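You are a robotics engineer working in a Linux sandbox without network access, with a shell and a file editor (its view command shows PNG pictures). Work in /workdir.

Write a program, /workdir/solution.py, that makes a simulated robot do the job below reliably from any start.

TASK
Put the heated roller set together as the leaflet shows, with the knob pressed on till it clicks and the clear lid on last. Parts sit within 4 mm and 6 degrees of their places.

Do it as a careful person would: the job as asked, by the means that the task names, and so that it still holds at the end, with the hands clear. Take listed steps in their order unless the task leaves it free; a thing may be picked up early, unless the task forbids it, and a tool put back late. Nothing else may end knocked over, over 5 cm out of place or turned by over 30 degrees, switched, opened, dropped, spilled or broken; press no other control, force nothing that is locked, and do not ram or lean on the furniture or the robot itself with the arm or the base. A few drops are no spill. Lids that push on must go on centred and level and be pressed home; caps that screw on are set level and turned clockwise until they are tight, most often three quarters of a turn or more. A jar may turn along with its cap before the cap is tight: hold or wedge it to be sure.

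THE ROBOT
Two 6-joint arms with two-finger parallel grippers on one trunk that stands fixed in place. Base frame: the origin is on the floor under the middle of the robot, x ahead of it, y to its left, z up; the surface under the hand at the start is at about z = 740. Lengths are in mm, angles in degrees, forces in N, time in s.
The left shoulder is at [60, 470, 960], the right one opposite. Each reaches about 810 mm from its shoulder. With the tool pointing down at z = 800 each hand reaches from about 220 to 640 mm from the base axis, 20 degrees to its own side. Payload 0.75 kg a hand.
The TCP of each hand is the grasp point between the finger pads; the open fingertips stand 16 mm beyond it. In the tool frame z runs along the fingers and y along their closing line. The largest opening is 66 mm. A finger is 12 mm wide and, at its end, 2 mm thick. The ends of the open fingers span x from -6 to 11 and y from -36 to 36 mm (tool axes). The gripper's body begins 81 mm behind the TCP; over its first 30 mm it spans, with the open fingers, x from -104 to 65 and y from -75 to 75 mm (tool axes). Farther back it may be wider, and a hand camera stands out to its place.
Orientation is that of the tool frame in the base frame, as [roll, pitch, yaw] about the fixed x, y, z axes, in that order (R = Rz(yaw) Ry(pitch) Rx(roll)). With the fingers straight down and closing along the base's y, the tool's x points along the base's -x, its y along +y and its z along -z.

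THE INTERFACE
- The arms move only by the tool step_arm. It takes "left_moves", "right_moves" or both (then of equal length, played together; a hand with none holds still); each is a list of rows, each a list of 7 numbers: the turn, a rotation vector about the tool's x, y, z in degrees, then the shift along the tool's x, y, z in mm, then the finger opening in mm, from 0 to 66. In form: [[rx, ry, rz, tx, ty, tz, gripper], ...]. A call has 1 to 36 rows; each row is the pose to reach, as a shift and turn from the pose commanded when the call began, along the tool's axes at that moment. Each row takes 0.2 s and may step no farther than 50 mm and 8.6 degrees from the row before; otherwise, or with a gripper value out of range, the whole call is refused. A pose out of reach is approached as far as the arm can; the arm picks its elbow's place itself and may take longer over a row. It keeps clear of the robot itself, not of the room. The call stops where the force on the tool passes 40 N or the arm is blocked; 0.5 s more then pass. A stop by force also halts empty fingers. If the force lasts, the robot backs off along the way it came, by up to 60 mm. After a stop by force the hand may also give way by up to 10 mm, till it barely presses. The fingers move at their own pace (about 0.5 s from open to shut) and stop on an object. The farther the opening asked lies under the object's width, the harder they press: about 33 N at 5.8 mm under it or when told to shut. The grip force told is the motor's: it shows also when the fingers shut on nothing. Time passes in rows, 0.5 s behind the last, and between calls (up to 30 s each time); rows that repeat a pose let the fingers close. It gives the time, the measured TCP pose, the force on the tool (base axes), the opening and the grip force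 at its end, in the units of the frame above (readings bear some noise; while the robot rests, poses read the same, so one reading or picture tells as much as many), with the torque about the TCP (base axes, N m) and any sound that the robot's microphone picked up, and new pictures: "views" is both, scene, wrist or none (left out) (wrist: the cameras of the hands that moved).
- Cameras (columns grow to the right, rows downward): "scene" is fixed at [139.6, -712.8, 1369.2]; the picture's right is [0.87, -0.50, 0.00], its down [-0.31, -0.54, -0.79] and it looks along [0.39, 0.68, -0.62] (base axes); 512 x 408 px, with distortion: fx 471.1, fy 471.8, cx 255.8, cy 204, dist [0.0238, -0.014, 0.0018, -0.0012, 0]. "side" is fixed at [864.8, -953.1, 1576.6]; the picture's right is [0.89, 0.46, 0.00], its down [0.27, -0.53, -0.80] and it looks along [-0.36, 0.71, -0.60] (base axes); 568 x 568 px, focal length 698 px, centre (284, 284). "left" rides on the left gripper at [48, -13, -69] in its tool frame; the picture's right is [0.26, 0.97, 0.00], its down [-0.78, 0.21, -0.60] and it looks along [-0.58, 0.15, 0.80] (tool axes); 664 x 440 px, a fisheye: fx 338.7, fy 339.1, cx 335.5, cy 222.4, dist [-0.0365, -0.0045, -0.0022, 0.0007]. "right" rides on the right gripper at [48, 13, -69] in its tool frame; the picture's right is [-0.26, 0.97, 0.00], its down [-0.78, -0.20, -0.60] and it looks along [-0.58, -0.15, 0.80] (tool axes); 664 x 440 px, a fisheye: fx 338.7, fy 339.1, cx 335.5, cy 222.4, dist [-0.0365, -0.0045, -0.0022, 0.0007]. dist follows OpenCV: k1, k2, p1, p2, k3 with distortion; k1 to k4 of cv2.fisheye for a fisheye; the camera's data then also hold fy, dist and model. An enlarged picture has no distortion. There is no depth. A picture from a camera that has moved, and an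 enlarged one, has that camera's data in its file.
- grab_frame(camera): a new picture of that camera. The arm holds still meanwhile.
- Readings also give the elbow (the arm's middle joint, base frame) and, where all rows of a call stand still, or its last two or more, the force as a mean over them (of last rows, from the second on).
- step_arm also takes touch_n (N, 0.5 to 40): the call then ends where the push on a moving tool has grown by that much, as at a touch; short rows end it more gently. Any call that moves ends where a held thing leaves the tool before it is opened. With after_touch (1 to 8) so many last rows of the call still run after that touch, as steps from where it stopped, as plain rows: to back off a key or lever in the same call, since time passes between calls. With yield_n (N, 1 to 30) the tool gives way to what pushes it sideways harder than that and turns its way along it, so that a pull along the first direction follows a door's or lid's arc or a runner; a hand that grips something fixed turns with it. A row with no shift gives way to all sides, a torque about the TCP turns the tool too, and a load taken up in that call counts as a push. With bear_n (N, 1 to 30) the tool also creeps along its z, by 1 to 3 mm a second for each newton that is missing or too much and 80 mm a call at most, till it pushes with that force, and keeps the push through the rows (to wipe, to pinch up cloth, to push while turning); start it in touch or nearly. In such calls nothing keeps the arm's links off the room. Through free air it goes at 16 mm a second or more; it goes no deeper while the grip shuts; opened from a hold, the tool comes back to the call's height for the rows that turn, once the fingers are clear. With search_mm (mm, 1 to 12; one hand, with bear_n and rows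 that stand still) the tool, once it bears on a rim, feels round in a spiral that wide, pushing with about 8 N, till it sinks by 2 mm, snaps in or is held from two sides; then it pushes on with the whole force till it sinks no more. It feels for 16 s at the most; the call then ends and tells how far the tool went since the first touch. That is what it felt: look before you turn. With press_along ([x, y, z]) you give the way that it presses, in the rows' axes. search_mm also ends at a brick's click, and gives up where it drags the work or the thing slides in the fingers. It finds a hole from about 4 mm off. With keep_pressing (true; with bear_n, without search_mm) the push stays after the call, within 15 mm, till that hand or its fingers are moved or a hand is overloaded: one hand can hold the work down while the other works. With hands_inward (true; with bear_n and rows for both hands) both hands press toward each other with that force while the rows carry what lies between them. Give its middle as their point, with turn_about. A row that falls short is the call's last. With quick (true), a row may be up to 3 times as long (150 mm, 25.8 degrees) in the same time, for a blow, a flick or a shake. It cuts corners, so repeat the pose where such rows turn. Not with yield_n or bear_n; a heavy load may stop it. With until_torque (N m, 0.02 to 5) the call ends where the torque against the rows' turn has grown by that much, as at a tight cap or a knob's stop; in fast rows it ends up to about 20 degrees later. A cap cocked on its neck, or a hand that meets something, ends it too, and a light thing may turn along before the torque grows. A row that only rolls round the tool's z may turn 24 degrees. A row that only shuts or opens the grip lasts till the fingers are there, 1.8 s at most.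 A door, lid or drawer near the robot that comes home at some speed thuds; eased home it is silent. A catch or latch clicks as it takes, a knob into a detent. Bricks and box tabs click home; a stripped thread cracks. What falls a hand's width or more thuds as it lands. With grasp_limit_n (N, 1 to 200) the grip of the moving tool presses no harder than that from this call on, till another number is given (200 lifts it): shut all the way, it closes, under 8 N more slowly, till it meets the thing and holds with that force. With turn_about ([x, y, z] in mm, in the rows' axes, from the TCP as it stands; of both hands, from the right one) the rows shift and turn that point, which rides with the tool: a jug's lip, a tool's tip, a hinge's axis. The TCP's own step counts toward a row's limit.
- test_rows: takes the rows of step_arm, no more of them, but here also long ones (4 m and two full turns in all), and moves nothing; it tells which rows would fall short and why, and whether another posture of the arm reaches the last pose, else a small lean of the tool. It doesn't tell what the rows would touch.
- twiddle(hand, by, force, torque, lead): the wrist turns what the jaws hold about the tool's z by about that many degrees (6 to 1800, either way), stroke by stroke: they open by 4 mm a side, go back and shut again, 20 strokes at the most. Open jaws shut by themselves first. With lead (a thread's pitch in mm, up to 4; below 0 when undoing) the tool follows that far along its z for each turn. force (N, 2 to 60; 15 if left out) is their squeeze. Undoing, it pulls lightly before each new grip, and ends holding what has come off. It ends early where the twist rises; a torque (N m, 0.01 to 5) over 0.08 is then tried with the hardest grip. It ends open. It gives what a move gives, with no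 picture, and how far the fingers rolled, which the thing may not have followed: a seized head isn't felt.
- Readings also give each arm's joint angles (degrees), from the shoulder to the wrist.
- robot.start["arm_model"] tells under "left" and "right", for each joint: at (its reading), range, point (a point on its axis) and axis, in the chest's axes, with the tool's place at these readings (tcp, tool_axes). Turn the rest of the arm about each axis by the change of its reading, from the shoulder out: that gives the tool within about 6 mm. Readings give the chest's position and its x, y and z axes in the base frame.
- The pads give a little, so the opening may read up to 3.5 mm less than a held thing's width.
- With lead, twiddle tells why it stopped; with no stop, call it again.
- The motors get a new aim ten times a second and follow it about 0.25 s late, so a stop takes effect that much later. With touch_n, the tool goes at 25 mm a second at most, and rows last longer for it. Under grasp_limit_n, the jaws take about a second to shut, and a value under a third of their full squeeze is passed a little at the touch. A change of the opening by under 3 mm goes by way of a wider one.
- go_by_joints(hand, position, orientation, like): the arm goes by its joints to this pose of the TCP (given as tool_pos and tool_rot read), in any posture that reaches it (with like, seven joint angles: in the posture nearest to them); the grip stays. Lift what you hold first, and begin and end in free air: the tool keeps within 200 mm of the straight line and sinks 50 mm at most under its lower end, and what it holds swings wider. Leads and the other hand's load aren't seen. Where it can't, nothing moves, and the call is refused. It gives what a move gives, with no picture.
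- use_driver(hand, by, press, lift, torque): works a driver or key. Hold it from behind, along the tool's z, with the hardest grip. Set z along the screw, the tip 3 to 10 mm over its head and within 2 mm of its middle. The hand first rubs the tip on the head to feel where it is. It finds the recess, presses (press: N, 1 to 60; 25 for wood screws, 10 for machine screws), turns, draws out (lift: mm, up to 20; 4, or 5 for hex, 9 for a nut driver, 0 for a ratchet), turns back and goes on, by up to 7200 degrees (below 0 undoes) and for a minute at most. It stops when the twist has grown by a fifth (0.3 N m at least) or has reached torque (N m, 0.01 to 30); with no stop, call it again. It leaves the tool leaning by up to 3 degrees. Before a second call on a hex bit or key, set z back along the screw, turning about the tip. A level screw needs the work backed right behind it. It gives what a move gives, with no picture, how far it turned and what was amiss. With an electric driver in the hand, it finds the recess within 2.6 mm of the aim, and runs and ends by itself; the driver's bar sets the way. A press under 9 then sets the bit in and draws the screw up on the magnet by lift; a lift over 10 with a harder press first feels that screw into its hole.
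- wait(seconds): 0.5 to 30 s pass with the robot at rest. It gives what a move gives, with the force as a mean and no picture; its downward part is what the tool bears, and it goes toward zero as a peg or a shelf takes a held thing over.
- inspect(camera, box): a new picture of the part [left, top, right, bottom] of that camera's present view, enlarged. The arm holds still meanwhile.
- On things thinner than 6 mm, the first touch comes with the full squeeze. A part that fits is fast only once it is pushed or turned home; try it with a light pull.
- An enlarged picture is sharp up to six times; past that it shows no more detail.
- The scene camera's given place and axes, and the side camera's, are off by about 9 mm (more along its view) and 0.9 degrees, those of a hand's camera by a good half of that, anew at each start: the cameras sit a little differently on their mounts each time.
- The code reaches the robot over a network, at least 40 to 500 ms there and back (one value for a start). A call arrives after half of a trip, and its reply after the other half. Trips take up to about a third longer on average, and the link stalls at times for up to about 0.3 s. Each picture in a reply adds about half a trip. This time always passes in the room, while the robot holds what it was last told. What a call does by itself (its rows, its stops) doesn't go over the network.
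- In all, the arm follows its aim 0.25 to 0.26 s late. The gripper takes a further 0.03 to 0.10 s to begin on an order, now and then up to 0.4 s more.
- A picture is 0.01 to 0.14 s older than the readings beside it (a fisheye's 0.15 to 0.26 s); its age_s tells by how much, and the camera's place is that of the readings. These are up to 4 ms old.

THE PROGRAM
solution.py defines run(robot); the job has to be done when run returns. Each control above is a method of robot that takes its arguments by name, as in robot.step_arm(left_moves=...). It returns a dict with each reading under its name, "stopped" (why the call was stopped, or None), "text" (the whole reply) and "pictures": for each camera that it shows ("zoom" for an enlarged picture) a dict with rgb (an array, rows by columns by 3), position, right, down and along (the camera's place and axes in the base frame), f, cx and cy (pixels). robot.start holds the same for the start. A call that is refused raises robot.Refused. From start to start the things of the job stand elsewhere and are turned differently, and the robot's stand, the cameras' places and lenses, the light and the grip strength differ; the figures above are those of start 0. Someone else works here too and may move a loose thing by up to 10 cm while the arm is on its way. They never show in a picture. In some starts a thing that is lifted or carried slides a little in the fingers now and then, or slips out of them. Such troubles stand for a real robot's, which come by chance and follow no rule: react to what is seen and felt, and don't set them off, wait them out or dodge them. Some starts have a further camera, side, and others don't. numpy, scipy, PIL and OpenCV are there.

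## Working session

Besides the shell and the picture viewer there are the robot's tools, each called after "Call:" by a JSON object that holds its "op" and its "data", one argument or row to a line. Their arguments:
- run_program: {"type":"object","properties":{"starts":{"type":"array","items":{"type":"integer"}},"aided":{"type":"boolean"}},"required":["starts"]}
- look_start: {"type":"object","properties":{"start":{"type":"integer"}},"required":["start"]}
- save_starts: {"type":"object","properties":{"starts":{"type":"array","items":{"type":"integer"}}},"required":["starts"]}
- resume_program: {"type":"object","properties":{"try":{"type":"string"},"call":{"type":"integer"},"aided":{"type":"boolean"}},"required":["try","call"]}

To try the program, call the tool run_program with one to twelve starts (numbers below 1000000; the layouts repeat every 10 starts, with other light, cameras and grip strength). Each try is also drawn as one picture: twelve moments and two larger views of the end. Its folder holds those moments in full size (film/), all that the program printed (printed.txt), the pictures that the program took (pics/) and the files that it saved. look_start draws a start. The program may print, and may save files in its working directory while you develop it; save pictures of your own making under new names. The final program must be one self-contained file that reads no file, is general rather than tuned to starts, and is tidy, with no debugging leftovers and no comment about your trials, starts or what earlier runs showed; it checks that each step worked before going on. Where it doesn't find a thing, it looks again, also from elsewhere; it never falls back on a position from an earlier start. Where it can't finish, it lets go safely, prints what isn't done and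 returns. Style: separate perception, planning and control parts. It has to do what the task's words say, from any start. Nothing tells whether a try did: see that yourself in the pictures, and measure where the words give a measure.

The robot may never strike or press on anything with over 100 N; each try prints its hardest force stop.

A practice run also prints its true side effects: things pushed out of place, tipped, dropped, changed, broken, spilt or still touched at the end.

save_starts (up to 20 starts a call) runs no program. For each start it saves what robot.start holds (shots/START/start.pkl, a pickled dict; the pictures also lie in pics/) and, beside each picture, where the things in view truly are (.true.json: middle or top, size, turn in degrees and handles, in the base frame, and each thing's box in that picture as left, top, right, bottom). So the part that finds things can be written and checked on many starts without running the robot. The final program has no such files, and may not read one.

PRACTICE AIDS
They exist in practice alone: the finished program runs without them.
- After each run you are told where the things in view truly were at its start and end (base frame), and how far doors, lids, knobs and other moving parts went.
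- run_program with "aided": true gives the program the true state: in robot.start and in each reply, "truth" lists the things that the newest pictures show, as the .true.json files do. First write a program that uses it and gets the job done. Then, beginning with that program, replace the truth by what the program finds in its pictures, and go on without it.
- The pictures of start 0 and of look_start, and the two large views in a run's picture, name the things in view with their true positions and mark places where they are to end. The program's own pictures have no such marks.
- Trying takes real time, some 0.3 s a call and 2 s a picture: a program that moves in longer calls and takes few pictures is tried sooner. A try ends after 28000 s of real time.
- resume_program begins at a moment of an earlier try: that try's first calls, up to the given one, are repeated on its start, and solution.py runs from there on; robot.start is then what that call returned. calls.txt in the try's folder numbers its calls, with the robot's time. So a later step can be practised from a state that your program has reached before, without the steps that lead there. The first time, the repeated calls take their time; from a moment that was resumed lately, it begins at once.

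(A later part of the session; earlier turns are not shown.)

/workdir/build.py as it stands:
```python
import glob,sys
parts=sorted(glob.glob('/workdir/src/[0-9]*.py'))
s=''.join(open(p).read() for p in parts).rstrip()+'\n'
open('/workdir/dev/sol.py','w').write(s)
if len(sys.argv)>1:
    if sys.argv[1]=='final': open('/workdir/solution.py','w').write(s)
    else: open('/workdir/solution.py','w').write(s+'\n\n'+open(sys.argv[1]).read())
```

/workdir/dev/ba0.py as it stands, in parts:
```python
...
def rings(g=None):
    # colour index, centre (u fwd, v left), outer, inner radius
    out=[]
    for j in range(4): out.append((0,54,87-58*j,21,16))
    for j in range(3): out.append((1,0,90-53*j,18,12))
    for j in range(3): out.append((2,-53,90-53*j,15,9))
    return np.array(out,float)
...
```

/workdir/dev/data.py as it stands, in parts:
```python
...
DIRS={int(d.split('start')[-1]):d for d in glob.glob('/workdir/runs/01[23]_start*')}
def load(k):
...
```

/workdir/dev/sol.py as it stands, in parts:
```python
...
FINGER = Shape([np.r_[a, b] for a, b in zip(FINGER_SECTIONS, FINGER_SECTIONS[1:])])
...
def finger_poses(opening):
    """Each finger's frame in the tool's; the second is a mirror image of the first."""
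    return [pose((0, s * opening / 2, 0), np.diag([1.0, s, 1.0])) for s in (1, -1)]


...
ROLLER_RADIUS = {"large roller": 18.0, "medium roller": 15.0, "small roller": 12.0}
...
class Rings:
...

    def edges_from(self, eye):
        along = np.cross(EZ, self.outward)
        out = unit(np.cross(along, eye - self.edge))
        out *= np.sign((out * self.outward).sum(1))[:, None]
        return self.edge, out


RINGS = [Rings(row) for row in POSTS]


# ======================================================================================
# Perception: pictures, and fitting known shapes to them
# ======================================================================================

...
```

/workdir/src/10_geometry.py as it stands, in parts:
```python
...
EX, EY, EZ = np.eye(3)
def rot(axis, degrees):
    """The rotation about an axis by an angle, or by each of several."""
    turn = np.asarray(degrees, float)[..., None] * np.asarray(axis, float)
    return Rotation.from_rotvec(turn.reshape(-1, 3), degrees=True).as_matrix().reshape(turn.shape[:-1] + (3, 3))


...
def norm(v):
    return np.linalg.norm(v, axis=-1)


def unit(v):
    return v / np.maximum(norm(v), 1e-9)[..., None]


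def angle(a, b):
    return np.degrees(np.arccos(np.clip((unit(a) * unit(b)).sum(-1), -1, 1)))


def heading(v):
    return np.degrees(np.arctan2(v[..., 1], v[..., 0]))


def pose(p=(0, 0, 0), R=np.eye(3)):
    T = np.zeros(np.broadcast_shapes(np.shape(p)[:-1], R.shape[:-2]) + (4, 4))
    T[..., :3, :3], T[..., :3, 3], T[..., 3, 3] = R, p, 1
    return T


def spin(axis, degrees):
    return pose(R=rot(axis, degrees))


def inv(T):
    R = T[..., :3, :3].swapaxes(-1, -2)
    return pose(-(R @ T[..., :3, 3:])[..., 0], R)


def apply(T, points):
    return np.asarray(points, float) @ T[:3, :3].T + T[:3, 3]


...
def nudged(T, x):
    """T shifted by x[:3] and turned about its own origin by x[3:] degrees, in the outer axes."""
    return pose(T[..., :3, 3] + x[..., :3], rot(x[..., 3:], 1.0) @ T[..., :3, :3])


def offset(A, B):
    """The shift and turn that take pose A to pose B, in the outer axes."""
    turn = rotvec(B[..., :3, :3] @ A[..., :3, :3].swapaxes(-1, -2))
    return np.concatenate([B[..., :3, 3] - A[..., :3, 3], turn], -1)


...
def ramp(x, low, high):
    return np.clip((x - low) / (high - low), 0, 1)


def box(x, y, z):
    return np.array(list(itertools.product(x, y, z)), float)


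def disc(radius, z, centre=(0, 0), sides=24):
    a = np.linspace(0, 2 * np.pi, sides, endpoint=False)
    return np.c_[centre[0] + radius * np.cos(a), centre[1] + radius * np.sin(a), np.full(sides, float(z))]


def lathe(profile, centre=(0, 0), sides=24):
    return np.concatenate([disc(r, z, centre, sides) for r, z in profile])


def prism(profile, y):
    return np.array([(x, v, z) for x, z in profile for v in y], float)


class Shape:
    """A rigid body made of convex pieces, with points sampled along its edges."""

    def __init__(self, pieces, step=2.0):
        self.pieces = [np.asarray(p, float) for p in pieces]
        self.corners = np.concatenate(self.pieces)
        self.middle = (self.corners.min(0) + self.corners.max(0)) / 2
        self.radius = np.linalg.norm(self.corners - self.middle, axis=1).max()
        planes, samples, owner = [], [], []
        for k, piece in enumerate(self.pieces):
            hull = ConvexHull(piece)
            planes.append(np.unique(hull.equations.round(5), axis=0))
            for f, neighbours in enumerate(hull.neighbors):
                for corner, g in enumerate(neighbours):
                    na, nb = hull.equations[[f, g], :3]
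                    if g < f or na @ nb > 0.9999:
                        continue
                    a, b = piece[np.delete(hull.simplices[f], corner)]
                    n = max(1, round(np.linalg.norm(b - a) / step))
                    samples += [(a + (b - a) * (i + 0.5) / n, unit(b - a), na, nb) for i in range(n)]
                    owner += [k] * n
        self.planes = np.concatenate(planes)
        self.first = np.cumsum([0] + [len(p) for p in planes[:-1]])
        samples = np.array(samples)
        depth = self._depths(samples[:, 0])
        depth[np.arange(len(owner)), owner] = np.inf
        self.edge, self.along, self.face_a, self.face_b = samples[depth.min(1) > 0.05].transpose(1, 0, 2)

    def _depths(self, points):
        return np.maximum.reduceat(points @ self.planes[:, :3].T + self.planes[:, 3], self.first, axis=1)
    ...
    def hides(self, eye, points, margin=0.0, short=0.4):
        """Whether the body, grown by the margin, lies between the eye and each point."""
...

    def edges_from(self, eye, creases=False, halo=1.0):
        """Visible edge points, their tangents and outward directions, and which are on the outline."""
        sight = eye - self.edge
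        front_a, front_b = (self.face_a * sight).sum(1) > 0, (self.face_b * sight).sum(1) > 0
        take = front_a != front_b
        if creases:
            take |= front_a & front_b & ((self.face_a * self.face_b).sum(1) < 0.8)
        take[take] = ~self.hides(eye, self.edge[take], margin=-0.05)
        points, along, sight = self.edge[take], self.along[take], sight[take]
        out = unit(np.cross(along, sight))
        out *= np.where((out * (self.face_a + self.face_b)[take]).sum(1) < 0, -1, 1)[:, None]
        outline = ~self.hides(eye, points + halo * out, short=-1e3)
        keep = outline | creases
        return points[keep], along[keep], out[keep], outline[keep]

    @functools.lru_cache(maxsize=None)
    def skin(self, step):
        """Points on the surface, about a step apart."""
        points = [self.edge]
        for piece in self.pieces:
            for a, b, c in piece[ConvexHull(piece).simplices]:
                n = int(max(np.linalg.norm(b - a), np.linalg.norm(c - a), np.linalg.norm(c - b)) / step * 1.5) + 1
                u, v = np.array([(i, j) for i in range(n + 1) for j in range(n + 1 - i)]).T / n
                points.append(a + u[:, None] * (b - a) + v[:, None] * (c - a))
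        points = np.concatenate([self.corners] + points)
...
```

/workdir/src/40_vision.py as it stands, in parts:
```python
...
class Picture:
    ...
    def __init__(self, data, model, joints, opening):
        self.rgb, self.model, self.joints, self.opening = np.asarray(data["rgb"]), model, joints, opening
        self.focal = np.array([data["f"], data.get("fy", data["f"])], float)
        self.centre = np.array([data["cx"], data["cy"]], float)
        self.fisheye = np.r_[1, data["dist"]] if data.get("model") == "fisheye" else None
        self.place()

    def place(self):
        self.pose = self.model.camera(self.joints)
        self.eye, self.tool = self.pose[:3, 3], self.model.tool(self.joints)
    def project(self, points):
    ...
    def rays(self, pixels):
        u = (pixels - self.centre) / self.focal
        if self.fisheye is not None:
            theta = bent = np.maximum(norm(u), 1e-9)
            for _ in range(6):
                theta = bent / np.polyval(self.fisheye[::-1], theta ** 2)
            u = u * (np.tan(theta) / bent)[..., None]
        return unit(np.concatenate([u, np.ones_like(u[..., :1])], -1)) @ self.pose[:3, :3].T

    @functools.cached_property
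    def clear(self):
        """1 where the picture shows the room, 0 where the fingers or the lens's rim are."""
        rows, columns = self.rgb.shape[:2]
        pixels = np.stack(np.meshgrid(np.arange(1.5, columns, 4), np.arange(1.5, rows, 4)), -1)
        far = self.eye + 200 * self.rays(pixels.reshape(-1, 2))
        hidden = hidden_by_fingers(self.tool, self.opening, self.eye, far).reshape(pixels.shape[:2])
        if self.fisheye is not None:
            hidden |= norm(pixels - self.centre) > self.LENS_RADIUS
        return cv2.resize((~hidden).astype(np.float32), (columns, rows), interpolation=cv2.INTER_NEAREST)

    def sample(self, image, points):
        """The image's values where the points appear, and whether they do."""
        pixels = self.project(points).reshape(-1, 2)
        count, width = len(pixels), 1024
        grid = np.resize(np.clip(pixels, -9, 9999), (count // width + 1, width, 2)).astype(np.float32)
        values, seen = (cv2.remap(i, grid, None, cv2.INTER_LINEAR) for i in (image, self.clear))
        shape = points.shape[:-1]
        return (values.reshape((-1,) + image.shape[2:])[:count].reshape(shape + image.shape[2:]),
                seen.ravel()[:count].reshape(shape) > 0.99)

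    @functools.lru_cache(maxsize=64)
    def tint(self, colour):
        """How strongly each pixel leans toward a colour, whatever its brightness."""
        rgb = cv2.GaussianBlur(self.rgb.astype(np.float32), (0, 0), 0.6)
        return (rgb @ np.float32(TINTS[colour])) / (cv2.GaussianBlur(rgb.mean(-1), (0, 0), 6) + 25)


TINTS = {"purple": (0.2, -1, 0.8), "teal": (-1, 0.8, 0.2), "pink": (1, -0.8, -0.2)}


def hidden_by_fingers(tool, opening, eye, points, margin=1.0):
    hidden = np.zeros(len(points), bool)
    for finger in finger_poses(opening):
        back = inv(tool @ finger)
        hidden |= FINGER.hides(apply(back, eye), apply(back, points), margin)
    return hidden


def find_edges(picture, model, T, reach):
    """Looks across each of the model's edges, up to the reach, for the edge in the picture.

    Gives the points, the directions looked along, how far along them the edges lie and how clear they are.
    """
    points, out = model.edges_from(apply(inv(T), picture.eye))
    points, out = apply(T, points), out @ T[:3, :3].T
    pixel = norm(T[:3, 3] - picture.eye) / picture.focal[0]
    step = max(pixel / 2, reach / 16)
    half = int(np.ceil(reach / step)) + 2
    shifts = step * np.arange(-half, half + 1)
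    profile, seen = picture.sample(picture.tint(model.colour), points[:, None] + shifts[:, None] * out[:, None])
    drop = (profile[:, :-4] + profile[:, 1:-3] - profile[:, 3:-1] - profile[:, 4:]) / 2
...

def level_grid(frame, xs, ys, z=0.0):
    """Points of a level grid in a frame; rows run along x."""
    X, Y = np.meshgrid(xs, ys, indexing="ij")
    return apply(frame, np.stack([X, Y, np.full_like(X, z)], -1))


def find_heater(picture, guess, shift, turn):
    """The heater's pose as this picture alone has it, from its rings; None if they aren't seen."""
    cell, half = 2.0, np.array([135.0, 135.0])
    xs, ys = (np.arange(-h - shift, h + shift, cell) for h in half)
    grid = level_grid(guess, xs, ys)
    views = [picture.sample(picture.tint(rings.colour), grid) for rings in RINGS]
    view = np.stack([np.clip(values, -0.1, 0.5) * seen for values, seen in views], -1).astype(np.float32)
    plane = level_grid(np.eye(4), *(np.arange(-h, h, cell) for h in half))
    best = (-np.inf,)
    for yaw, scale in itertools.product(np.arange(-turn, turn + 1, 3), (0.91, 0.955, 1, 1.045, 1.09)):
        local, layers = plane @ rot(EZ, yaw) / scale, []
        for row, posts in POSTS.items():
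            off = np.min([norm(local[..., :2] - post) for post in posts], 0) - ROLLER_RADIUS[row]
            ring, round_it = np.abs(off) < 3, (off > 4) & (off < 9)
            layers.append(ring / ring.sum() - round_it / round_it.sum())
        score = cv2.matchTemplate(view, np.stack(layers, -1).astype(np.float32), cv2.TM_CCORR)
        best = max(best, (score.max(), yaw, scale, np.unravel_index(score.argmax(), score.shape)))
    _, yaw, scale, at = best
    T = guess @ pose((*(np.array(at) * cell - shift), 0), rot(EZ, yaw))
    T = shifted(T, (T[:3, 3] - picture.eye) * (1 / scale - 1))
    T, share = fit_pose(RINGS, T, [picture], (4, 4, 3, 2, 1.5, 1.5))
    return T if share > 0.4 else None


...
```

View /workdir/dev/m.png

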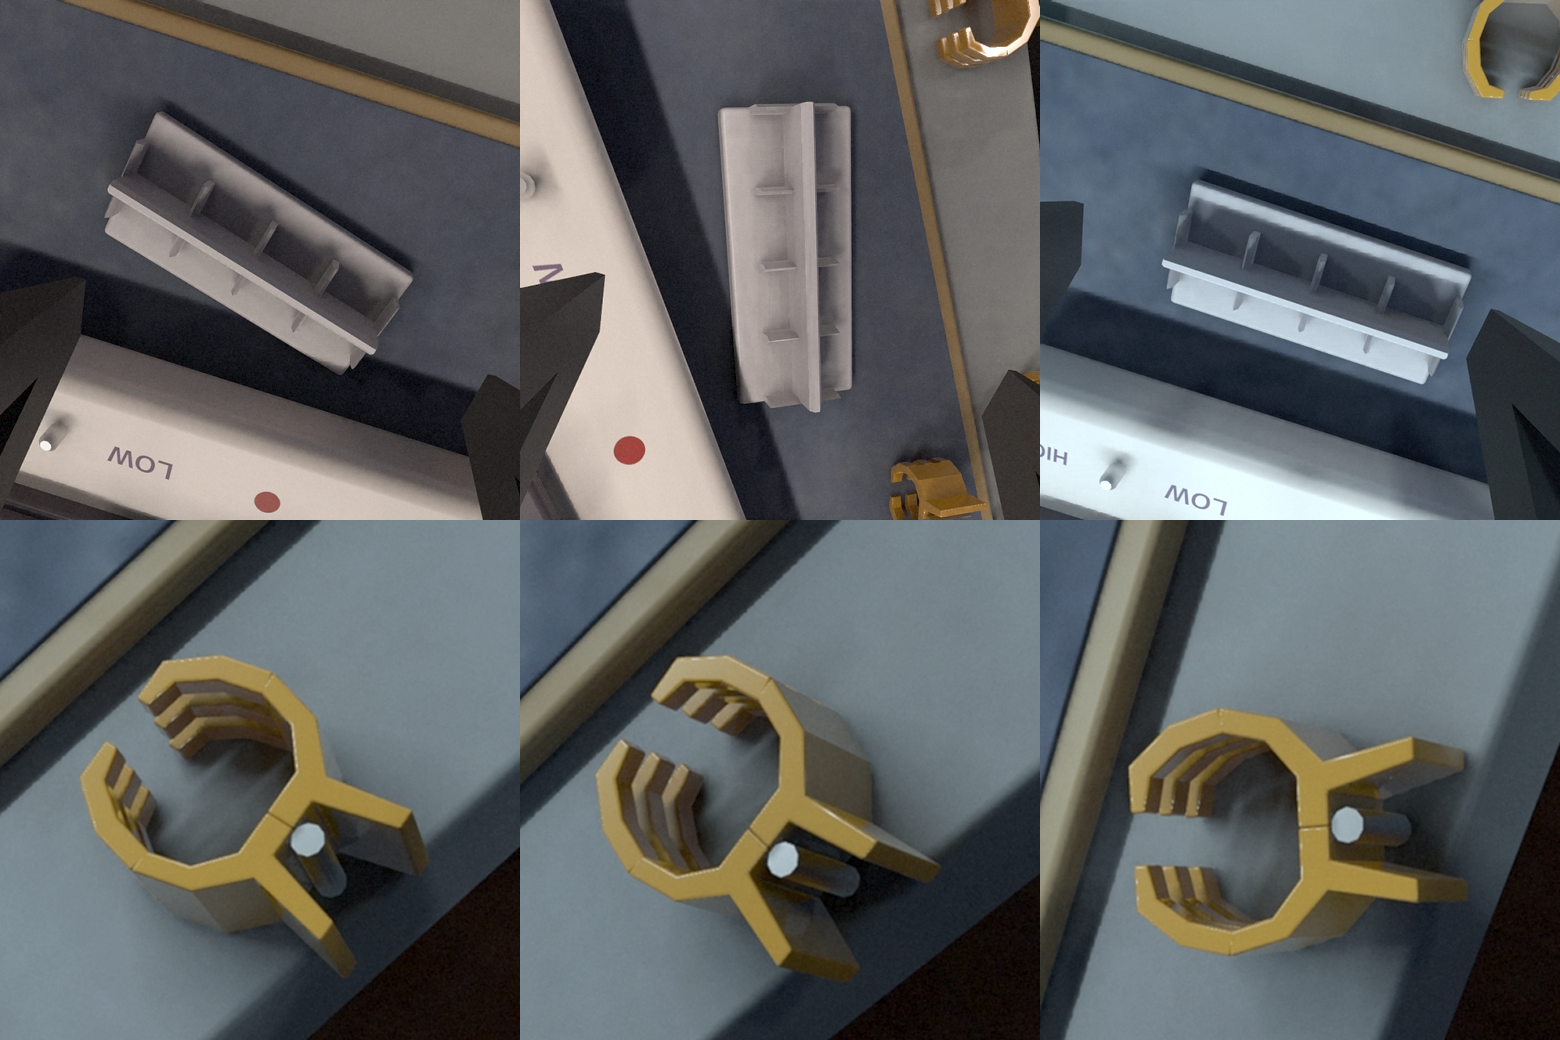

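View /workdir/dev/m2.png

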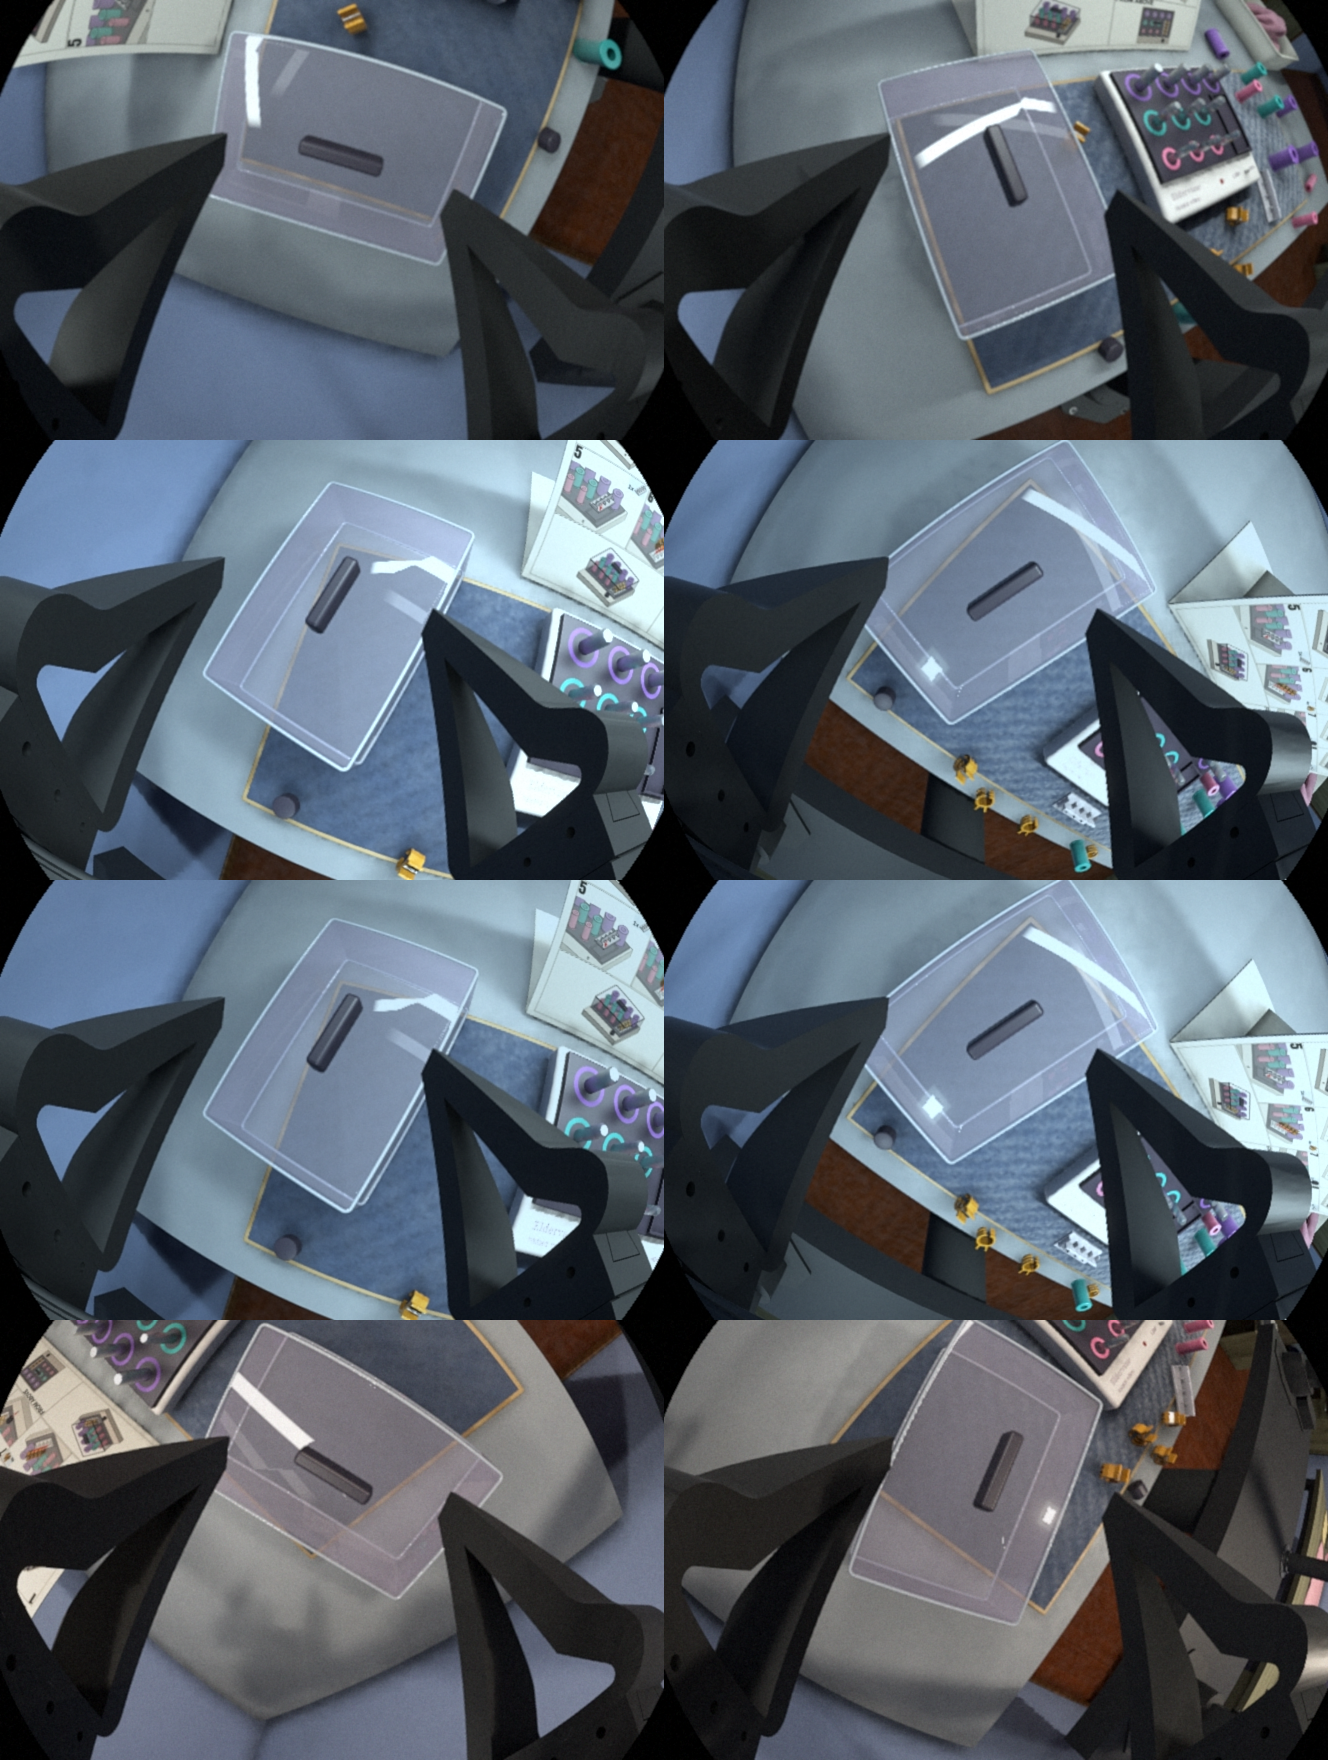

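```bash
cd /workdir; python3 - <<'EOF'
import re
s=open('src/10_geometry.py').read()
a=s.index('    def edges_from(self, eye, creases=False'); b=s.index('    @functools.lru_cache(maxsize=None)\n    def skin')
s=s[:a]+'''    def edges_from(self, eye):
        """Visible edge points, their tangents and outward directions, and which are on the outline."""
        sight = eye - self.edge
        front_a, front_b = (self.face_a * sight).sum(1) > 0, (self.face_b * sight).sum(1) > 0
        contour = front_a != front_b
        take = contour | front_a & front_b & ((self.face_a * self.face_b).sum(1) < 0.6)
        take[take] = ~self.hides(eye, self.edge[take], margin=-0.05)
        points, along = self.edge[take], self.along[take]
        out = unit(np.cross(along, sight[take]))
        out *= np.where((out * (self.face_a + self.face_b)[take]).sum(1) < 0, -1, 1)[:, None]
        return points, along, out, contour[take] & ~self.hides(eye, points + out, short=-1e3)

'''+s[b:]
s=s.replace('''    def __init__(self, pieces, step=2.0):
        self.pieces = [np.asarray(p, float) for p in pieces]''','''    def __init__(self, pieces, colour=None, step=2.0):
        self.pieces, self.colour = [np.asarray(p, float) for p in pieces], colour''')
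s=s.replace('''        self.middle = (self.corners.min(0) + self.corners.max(0)) / 2
        self.radius = np.linalg.norm(self.corners - self.middle, axis=1).max()
''','')
s=s.replace('''def prism(profile, y):
    return np.array([(x, v, z) for x, z in profile for v in y], float)
''','''def prism(profile, y):
    return np.array([(x, v, z) for x, z in profile for v in y], float)


def mirrored(pieces):
    return [piece * (s, 1, 1) for piece in pieces for s in (1, -1)]


def loop(corners, step):
    """Points along a closed polygon, and its direction at each."""
    points, along = [], []
    for a, b in zip(corners, np.roll(corners, -1, 0)):
        n = max(1, round(norm(b - a) / step))
        points += [a + (b - a) * (i + 0.5) / n for i in range(n)]
        along += [unit(b - a)] * n
    return np.array(points), np.array(along)


def rectangle(x, y, z):
    return box(x, y, [z])[[0, 2, 3, 1]]


class Drawing:
    """Closed lines on a surface; each runs anticlockwise round its colour, as seen from above."""

    def __init__(self, polygons, colour, step):
        self.edge, self.along = map(np.concatenate, zip(*[loop(corners, step) for corners in polygons]))
        self.colour = colour

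    def edges_from(self, eye):
        out = unit(np.cross(self.along, eye - self.edge))
        return self.edge, self.along, out, np.ones(len(out), bool)
''')
open('src/10_geometry.py','w').write(s)

s=open('src/40_vision.py').read()
a=s.index('    def sample(self, image, points):'); b=s.index('def level_grid')
s=s[:a]+'''    def sample(self, image, points):
        """The image's values where the points appear."""
        pixels = self.project(points).reshape(-1, 2)
        count, width = len(pixels), 256
        grid = np.resize(np.clip(pixels, -9, 9999), (count // width + 1, width, 2)).astype(np.float32)
        values = cv2.remap(image, grid, None, cv2.INTER_LINEAR).reshape((-1,) + image.shape[2:])
        return values[:count].reshape(points.shape[:-1] + image.shape[2:])

    def shows(self, points):
        """Whether each point lies within the picture and isn't behind a finger."""
        pixels = self.project(points)
        inside = (pixels > 1).all(1) & (pixels < np.array(self.rgb.shape[1::-1]) - 2).all(1)
        if self.fisheye is not None:
            inside &= norm(pixels - self.centre) < self.LENS_RADIUS
        for finger in finger_poses(self.opening):
            back = inv(self.tool @ finger)
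            inside[inside] = ~FINGER.hides(apply(back, self.eye), apply(back, points[inside]), 1.0)
        return inside

    @functools.cached_property
    def clear(self):
        """1 where the picture shows the room, 0 where the fingers or the lens's rim are."""
        rows, columns = self.rgb.shape[:2]
        pixels = np.stack(np.meshgrid(np.arange(1.5, columns, 4), np.arange(1.5, rows, 4)), -1)
        shown = self.shows(self.eye + 200 * self.rays(pixels.reshape(-1, 2))).reshape(pixels.shape[:2])
        return cv2.resize(shown.astype(np.float32), (columns, rows), interpolation=cv2.INTER_NEAREST)

    @functools.cached_property
    def evened(self):
        """The colours over the brightness round about, so that edges in light and shade compare."""
        rgb = cv2.GaussianBlur(self.rgb.astype(np.float32), (0, 0), 0.6)
        return rgb / (cv2.GaussianBlur(rgb.mean(-1), (0, 0), 6) + 20)[..., None]


TINTS = {"purple": (0.2, -1, 0.8), "teal": (-1, 0.8, 0.2), "pink": (1, -0.8, -0.2), "amber": (0.6, 0.2, -0.8)}
CONTRAST = np.array([[0.17, 0.17, 0.17], [1.0, -1.0, 0.0], [0.0, -0.8, 0.8]])


def edge_response(profile, colour, outline):
    """How well each place along profiles across an edge looks like that edge."""
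    if colour == "bright line":
        bright = profile.mean(-1)
        return bright[:, 3:-3] - (bright[:, :-6] + bright[:, 6:]) / 2 - np.abs(bright[:, :-6] - bright[:, 6:]) / 4
    change = (profile[:, 1:-5] + profile[:, 2:-4] - profile[:, 4:-2] - profile[:, 5:-1]) / 2
    contrast = norm(change @ CONTRAST.T)
    return np.where(outline[:, None], change @ TINTS[colour], contrast / 2) if colour in TINTS else contrast


def find_edges(picture, feature, T, reach):
    """Looks across each of a feature's edges, up to the reach, for the edge in the picture.

    Gives the points, the directions looked along, how far along them the edges lie, how clear they are,
    how finely they are seen, and which are on the outline.
    """
    points, along, out, outline = feature.edges_from(apply(inv(T), picture.eye))
    points, along, out = apply(T, points), along @ T[:3, :3].T, out @ T[:3, :3].T
    seen = picture.shows(np.r_[points - reach / 2 * out, points + reach / 2 * out]).reshape(2, -1).all(0)
    points, along, out, outline = points[seen], along[seen], out[seen], outline[seen]
    pixel = norm(points - picture.eye) / picture.focal[0]
    step = np.maximum(0.7 * pixel, reach / 10)
    half = int(np.ceil(reach / step.min(initial=reach))) + 1
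    shifts = step[:, None] * np.arange(-half - 3, half + 4)
    lines = points[:, None] + shifts[..., None] * out[:, None]
    beside = 1.2 * step[:, None, None] * along[:, None]
    profile = picture.sample(picture.evened, np.stack([lines - beside, lines, lines + beside])).mean(0)
    response, shifts = edge_response(profile, feature.colour, outline), shifts[:, 3:-3]
    before, peak, after = response[:, :-2], response[:, 1:-1], response[:, 2:]
    found = shifts[:, 1:-1] + step[:, None] * (before - after) / np.minimum(2 * (before - 2 * peak + after), -1e-9)
    peak = peak * (peak >= np.maximum(before, after)) * (np.abs(found) < reach)
    best = np.arange(len(points)), (np.sqrt(np.maximum(peak, 0)) / (1 + (found / reach) ** 2)).argmax(1)
    strength = ramp(peak[best], 0.02, 0.07)
    return points, out, np.where(strength > 0, found[best], 0), strength, np.maximum(0.6 * pixel, 0.25), outline


def fit_pose(features, T, pictures, reaches, spread=(30, 30, 30, 30, 30, 30), prior=None):
    """Moves the pose until the features' edges lie on the pictures'; also gives the share of outline that does.

    The spread, in the outer axes, is how far the pose may well lie from the prior.
    """
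    prior = T if prior is None else prior
    stiffness = np.diag(1 / np.array(spread, float) ** 2) if np.ndim(spread) == 1 else np.linalg.inv(spread)
    share = 0.0
    for reach in reaches:
        found = [find_edges(picture, feature, T, reach) for picture in pictures for feature in features]
        points, out, miss, strength, blur, outline = map(np.concatenate, zip(*found))
        if outline.sum() < 10:
            return T, 0.0
        J, trust = np.c_[out, np.radians(np.cross(points - T[:3, 3], out))], np.where(outline, 0.25, 0.08) * strength
        x, pull = np.zeros(6), offset(T, prior)
        for slack in reach / np.array([1, 2, 4, 6, 6]):
            weight = trust / (blur ** 2 + slack ** 2) / (1 + (miss - J @ x) ** 2 / (blur ** 2 + slack ** 2) / 2) ** 2
            x = np.linalg.solve((J.T * weight) @ J + stiffness, J.T @ (weight * miss) + stiffness @ pull)
        T, share = nudged(T, x), float(np.mean((strength * (np.abs(miss - J @ x) < 2.5 * blur))[outline]))
    return T, share


'''+s[b:]
a=s.index('    @functools.cached_property\n    def clear(self):'); b=s.index('    def sample(self')
s=s[:a]+s[b:]
s=s.replace('''    views = [picture.sample(picture.tint(rings.colour), grid) for rings in RINGS]
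    view = np.stack([np.clip(values, -0.1, 0.5) * seen for values, seen in views], -1).astype(np.float32)
''','''    tints = picture.sample(picture.evened, grid) @ np.transpose([TINTS[rings.colour] for rings in RINGS])
    view = (np.clip(tints, -0.1, 0.5) * picture.sample(picture.clear, grid)[..., None]).astype(np.float32)
''')
s=s.replace('''        for row, posts in POSTS.items():
            off = np.min([norm(local[..., :2] - post) for post in posts], 0) - ROLLER_RADIUS[row]
''','''        for kind, posts in POSTS.items():
            off = np.min([norm(local[..., :2] - post) for post in posts], 0) - kind.width / 2
''')
s=s.replace('''        self.centre = np.array([data["cx"], data["cy"]], float)
        self.fisheye = np.r_[1, data["dist"]] if data.get("model") == "fisheye" else None
''','''        self.centre = np.array([data["cx"], data["cy"]], float)
        self.fisheye = np.r_[1, data["dist"]] if data.get("model") == "fisheye" else None
        if self.fisheye is None:
            self.rgb = cv2.resize(self.rgb, None, fx=0.5, fy=0.5, interpolation=cv2.INTER_AREA)
            self.focal, self.centre = self.focal / 2, (self.centre - 0.5) / 2
''')
open('src/40_vision.py','w').write(s)
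EOF
cat > src/30_things.py <<'EOF'
# ======================================================================================
# What is known of the roller set
# ======================================================================================

class Kind:
    """A kind of part. Its frame lies in its middle, with z up as the part sits in the heater."""

    def __init__(self, name, colour, shape, twins, rests, features=None):
        self.name, self.colour, self.shape = name, colour, shape
        self.twins, self.features = twins, features or [shape]
        self.width, self.length, self.height = np.ptp(shape.corners, axis=0)
        self.radius = norm(shape.corners).max()
        self.rests = [rot(EZ, yaw) @ R for R, yaws in rests for yaw in yaws]

    def standing_on(self, point, R=np.eye(3)):
        """The part's pose when turned by R, with its middle over the point and its lowest spot level with it."""
        return pose(point - EZ * (self.shape.corners @ R[2]).min(), R)


def centred(pieces):
    top = max(piece[:, 2].max() for piece in pieces)
    return [piece - EZ * top / 2 for piece in pieces]


UPRIGHT, ON_SIDE, ON_HEAD = rot(EX, [0, 90, 180])
HALF_TURNS, ALL_ROUND = spin(EZ, [0, 180]), spin(EZ, np.arange(0, 360, 15))


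def roller(name, colour, radius, bore):
    flanges = [lathe([(radius, z), (radius, z + 4)], sides=32) for z in (-31, 27)]
    body, hole = (lathe([(r, -z), (r, z)], sides=32) for r, z in ((radius - 1, 27), (bore, 31.1)))
    return Kind(name, colour, Shape(flanges + [body, hole], colour, step=2.5), np.r_[ALL_ROUND, ALL_ROUND @ pose(R=ON_HEAD)],
                [(UPRIGHT, [0]), (ON_SIDE, range(0, 180, 30))])


def clip():
    outer = [(3.1, 0), (8.8, 0), (13.2, 6), (14.7, 13), (13, 20.3), (7.6, 26.5), (0, 26.5)]
    inner = [(3.1, 3), (7.5, 3), (11, 7.5), (12, 13), (10.5, 18.5), (6, 23.2), (0, 23.2)]
    quads = [outer[k:k + 2] + inner[k:k + 2] for k in range(6)] + [[(7.6, 26.5), (9.4, 37.6), (6.8, 37.6), (4.1, 26.5)]]
    shape = Shape(centred(mirrored([prism(quad, (-9, 9)) for quad in quads])), "amber")
    return Kind("clip", "amber", shape, HALF_TURNS,
                [(UPRIGHT, range(0, 180, 30)), (ON_SIDE, range(0, 360, 30))])


def rack():
    plate, rail = box((-20.5, 20.5), (-46, 46), (0, 4)), box((-2, 2), (-46, 46), (4, 26))
    fins = [box((-11, 11), (y - 1, y + 1), (4, 16)) for y in (-45, -23, 0, 23, 45)]
    return Kind("rack", "grey", Shape(centred([plate, rail] + fins), step=3), HALF_TURNS, [(UPRIGHT, range(0, 180, 15))])


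def knob():
    shape = Shape(centred([lathe([(13, 0), (13, 20), (12, 21)], sides=32)]))
    return Kind("knob", "slate", shape, ALL_ROUND, [(UPRIGHT, [0]), (ON_SIDE, range(0, 180, 30))])


def lid():
    shell, handle = centred([box((-83, 83), (-123, 123), (0, 82)),
                             prism([(-7, 82), (7, 82), (7, 101), (4, 104), (-4, 104), (-7, 101)], (-35, 35))])
    rims = Drawing([rectangle((-82, 82), (-122, 122), z) for z in (-51, 29)], "bright line", step=8)
    return Kind("lid", "clear", Shape([shell, handle], step=20), HALF_TURNS, [(UPRIGHT, [0])], [rims, Shape([handle], step=4)])


LARGE, MEDIUM, SMALL = (roller("large roller", "purple", 18, 8.5), roller("medium roller", "teal", 15, 7.2),
                        roller("small roller", "pink", 12, 5.8))
CLIP, RACK, KNOB, LID = clip(), rack(), knob(), lid()

# The heater's frame: origin on the deck, x away from the dial, y along the rows of posts.
MAT_LEVEL, TABLE_LEVEL, BODY_LEVEL = -45.0, -53.0, -8.0
POST_HEIGHT, RING_HALF_WIDTH = 50.0, 2.9
POSTS = {LARGE: [(53.0, 87.0 - 58 * k) for k in range(4)],
         MEDIUM: [(0.0, 90.0 - 53 * k) for k in range(3)],
         SMALL: [(-50.0, 90.0 - 53 * k) for k in range(3)]}
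RINGS = [Drawing([disc(kind.width / 2 + s * RING_HALF_WIDTH, 0, post, 36)[::s] for post in posts for s in (1, -1)],
                 kind.colour, step=9) for kind, posts in POSTS.items()]


EOF
python3 build.py; cd dev; cat >> data.py <<'EOF'
def kind_of(name):
    return dict(large=LARGE,medium=MEDIUM,small=SMALL,claw=CLIP,clip=RACK,clear=LID,knob=KNOB)[name.split()[0]]
def overlay(p,feats,T,scale=1,gamma=0.7,im=None,reach=None):
    if im is None: im=cv2.resize((255*(p.rgb/255.)**gamma).astype(np.uint8),None,fx=scale,fy=scale,interpolation=cv2.INTER_CUBIC)
    for f in feats:
        pts,al,out,ol=f.edges_from(apply(inv(T),p.eye)); pts=apply(T,pts); ok=p.shows(pts)
        for u,o in zip((p.project(pts[ok])+0.5)*scale-0.5,ol[ok]):
            cv2.circle(im,(int(u[0]*16),int(u[1]*16)),14,(0,255,0) if o else (255,60,60),-1,cv2.LINE_AA,4)
    return im
def crop(im,p,c,r,scale,size):
    u=(p.project(c)+0.5)*scale-0.5; h=r*p.focal[0]/norm(c-p.eye)*scale
    k=size/(2*h); return cv2.warpAffine(im,np.float32([[k,0,size/2-k*u[0]],[0,k,size/2-k*u[1]]]),(size,size),flags=cv2.INTER_LINEAR)
def ground_at(H,c):
    l=apply(inv(H),c); return H[2,3]+(MAT_LEVEL if -230<l[0]<98 and abs(l[1])<388 else TABLE_LEVEL)
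EOF
cat > f1.py <<'EOF'
from data import *
import time
ims=[];res=[]
for k in sorted(DIRS,key=lambda k:k%10):
    D=load(k); C=[p for p in D['P'] if p.tag=='close']
    for a,b in zip(C[::2],C[1::2]):
        t=a.extra; K=kind_of(t['name']); c=np.array(t['centre']); t0=time.time()
        spot=np.r_[c[:2]+[3,-3],ground_at(D['H'],c)]
        Rs=K.rests if K is not LID else [rot(EZ,t['yaw']+90)]
        sp=(10,10,4,10,10,20)
        F=[fit_pose(K.features,K.standing_on(spot,R),[a,b],(8,5,3),sp) for R in Rs]
        F.sort(key=lambda f:-f[1])
        G=[fit_pose(K.features,T,[a,b],(3,2,1.5,1.5),sp) for T,s in F[:3]]; G.sort(key=lambda f:-f[1]); T,s=G[0]
        print(k,K.name,'d',T[:3,3]-c,'tilt %.1f'%angle(T[:3,2],EZ),t['tilt'],'yaw %.1f'%((heading(T[:3,0])-t['yaw']+45)%90-45) if K.name[-6:]!='roller' else '','share %.2f'%s,'%.1fs'%(time.time()-t0))
        res.append((k,K.name,T,s,D['P'].index(a)))
pickle.dump(res,open('f1.pkl','wb'))
EOF
OMP_NUM_THREADS=1 python3 f1.py > f1.txt; awk 'NR%3==0' f1.txt; echo; awk '$(NF-1)<0.6' f1.txt
```

```text
0 clip d [ 0.12 -1.77 -1.26] tilt 1.0 0 yaw 16.5 share 0.35 0.3s
0 lid d [-4.84 -0.08 -1.09] tilt 0.2 0 yaw -0.4 share 0.74 0.1s
0 small roller d [-3.    0.52  1.44] tilt 91.2 90  share 0.95 0.1s
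11 clip d [-2.51 -0.27 -0.24] tilt 0.4 0 yaw 0.2 share 0.95 0.3s
11 lid d [-2.66 -0.86 -1.05] tilt 0.2 0 yaw -0.1 share 0.88 0.1s
11 clip d [-2.42 -1.11 -0.77] tilt 90.3 90 yaw 0.4 share 0.87 0.3s
2 clip d [-1.82  0.36  2.91] tilt 0.5 0 yaw 0.6 share 0.96 0.3s
2 lid d [-3.3  -1.02  1.8 ] tilt 0.3 0 yaw -0.1 share 0.90 0.1s
13 large roller d [-2.03 -1.48  0.77] tilt 1.1 0  share 0.54 0.1s
13 clip d [-2.94 -2.47  0.49] tilt 0.0 0 yaw 0.2 share 0.96 0.3s
13 large roller d [-2.34 -3.5  -1.7 ] tilt 1.5 0  share 0.47 0.1s
14 rack d [-0.12  1.79  1.75] tilt 1.7 0 yaw 0.2 share 0.70 0.2s
14 clip d [-0.85  0.55 -0.64] tilt 90.2 90 yaw -0.4 share 0.90 0.3s
14 lid d [-1.23  2.05 -3.31] tilt 3.4 3 yaw -0.5 share 0.83 0.1s
5 small roller d [ 0.09  4.09 -0.  ] tilt 7.9 0  share 0.32 0.1s
5 lid d [-1.7  -4.16 -0.35] tilt 0.2 0 yaw 0.9 share 0.46 0.1s
6 rack d [5.94 2.91 1.5 ] tilt 8.4 10 yaw -0.5 share 0.84 0.3s
6 clip d [ 3.19  0.17 -7.29] tilt 8.7 0 yaw 0.4 share 0.50 0.3s
6 clip d [4.67 1.38 1.26] tilt 0.8 0 yaw -0.6 share 0.90 0.3s
17 clip d [-5.22  1.88 -0.86] tilt 0.5 0 yaw 0.4 share 0.97 0.3s
17 medium roller d [-1.35  1.18 -0.3 ] tilt 90.2 90  share 0.78 0.1s
17 clip d [-2.1   1.97 -1.86] tilt 0.1 0 yaw -0.1 share 0.88 0.3s
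8 clip d [ 5.51 -5.04  1.42] tilt 5.0 0 yaw -1.2 share 0.73 0.3s
8 clip d [ 6.91 -6.65  0.13] tilt 0.2 0 yaw -0.7 share 0.78 0.3s
8 rack d [ 5.1  -4.82 -0.22] tilt 2.3 0 yaw -0.9 share 0.83 0.3s
19 clip d [10.13  0.84  2.52] tilt 0.4 0 yaw 0.1 share 0.91 0.3s
19 lid d [10.42  0.78  2.35] tilt 0.1 0 yaw 0.1 share 0.91 0.0s

0 clip d [ 2.62 -0.43 -7.98] tilt 7.0 0 yaw -3.3 share 0.39 0.3s
0 clip d [ 0.12 -1.77 -1.26] tilt 1.0 0 yaw 16.5 share 0.35 0.3s
0 large roller d [-4.35 -0.68  1.91] tilt 1.1 0  share 0.58 0.1s
11 rack d [-2.06 -0.07  1.57] tilt 2.1 0 yaw 0.1 share 0.59 0.3s
11 large roller d [-1.78 -0.19  0.67] tilt 1.1 0  share 0.48 0.2s
2 large roller d [-0.61  0.48  2.15] tilt 1.5 0  share 0.48 0.1s
13 large roller d [-2.03 -1.48  0.77] tilt 1.1 0  share 0.54 0.1s
13 large roller d [-2.34 -3.5  -1.7 ] tilt 1.5 0  share 0.47 0.1s
14 large roller d [ 0.51  0.38 -0.96] tilt 0.9 0  share 0.58 0.1s
5 small roller d [ 0.09  4.09 -0.  ] tilt 7.9 0  share 0.32 0.1s
5 clip d [-5.62 -9.3  -0.82] tilt 13.2 0 yaw -12.7 share 0.29 0.3s
5 lid d [-1.7  -4.16 -0.35] tilt 0.2 0 yaw 0.9 share 0.46 0.1s
5 large roller d [-3.61 -0.74 -8.36] tilt 89.0 0  share 0.25 0.1s
6 clip d [ 3.19  0.17 -7.29] tilt 8.7 0 yaw 0.4 share 0.50 0.3s
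6 large roller d [6.02 2.15 1.93] tilt 1.5 0  share 0.45 0.1s
17 large roller d [-2.11  0.59  0.88] tilt 1.0 0  share 0.50 0.1s
8 large roller d [ 2.19 -8.5  -0.42] tilt 1.1 0  share 0.51 0.1s
19 large roller d [ 6.63 -0.85 -0.07] tilt 11.9 0  share 0.27 0.1s
```

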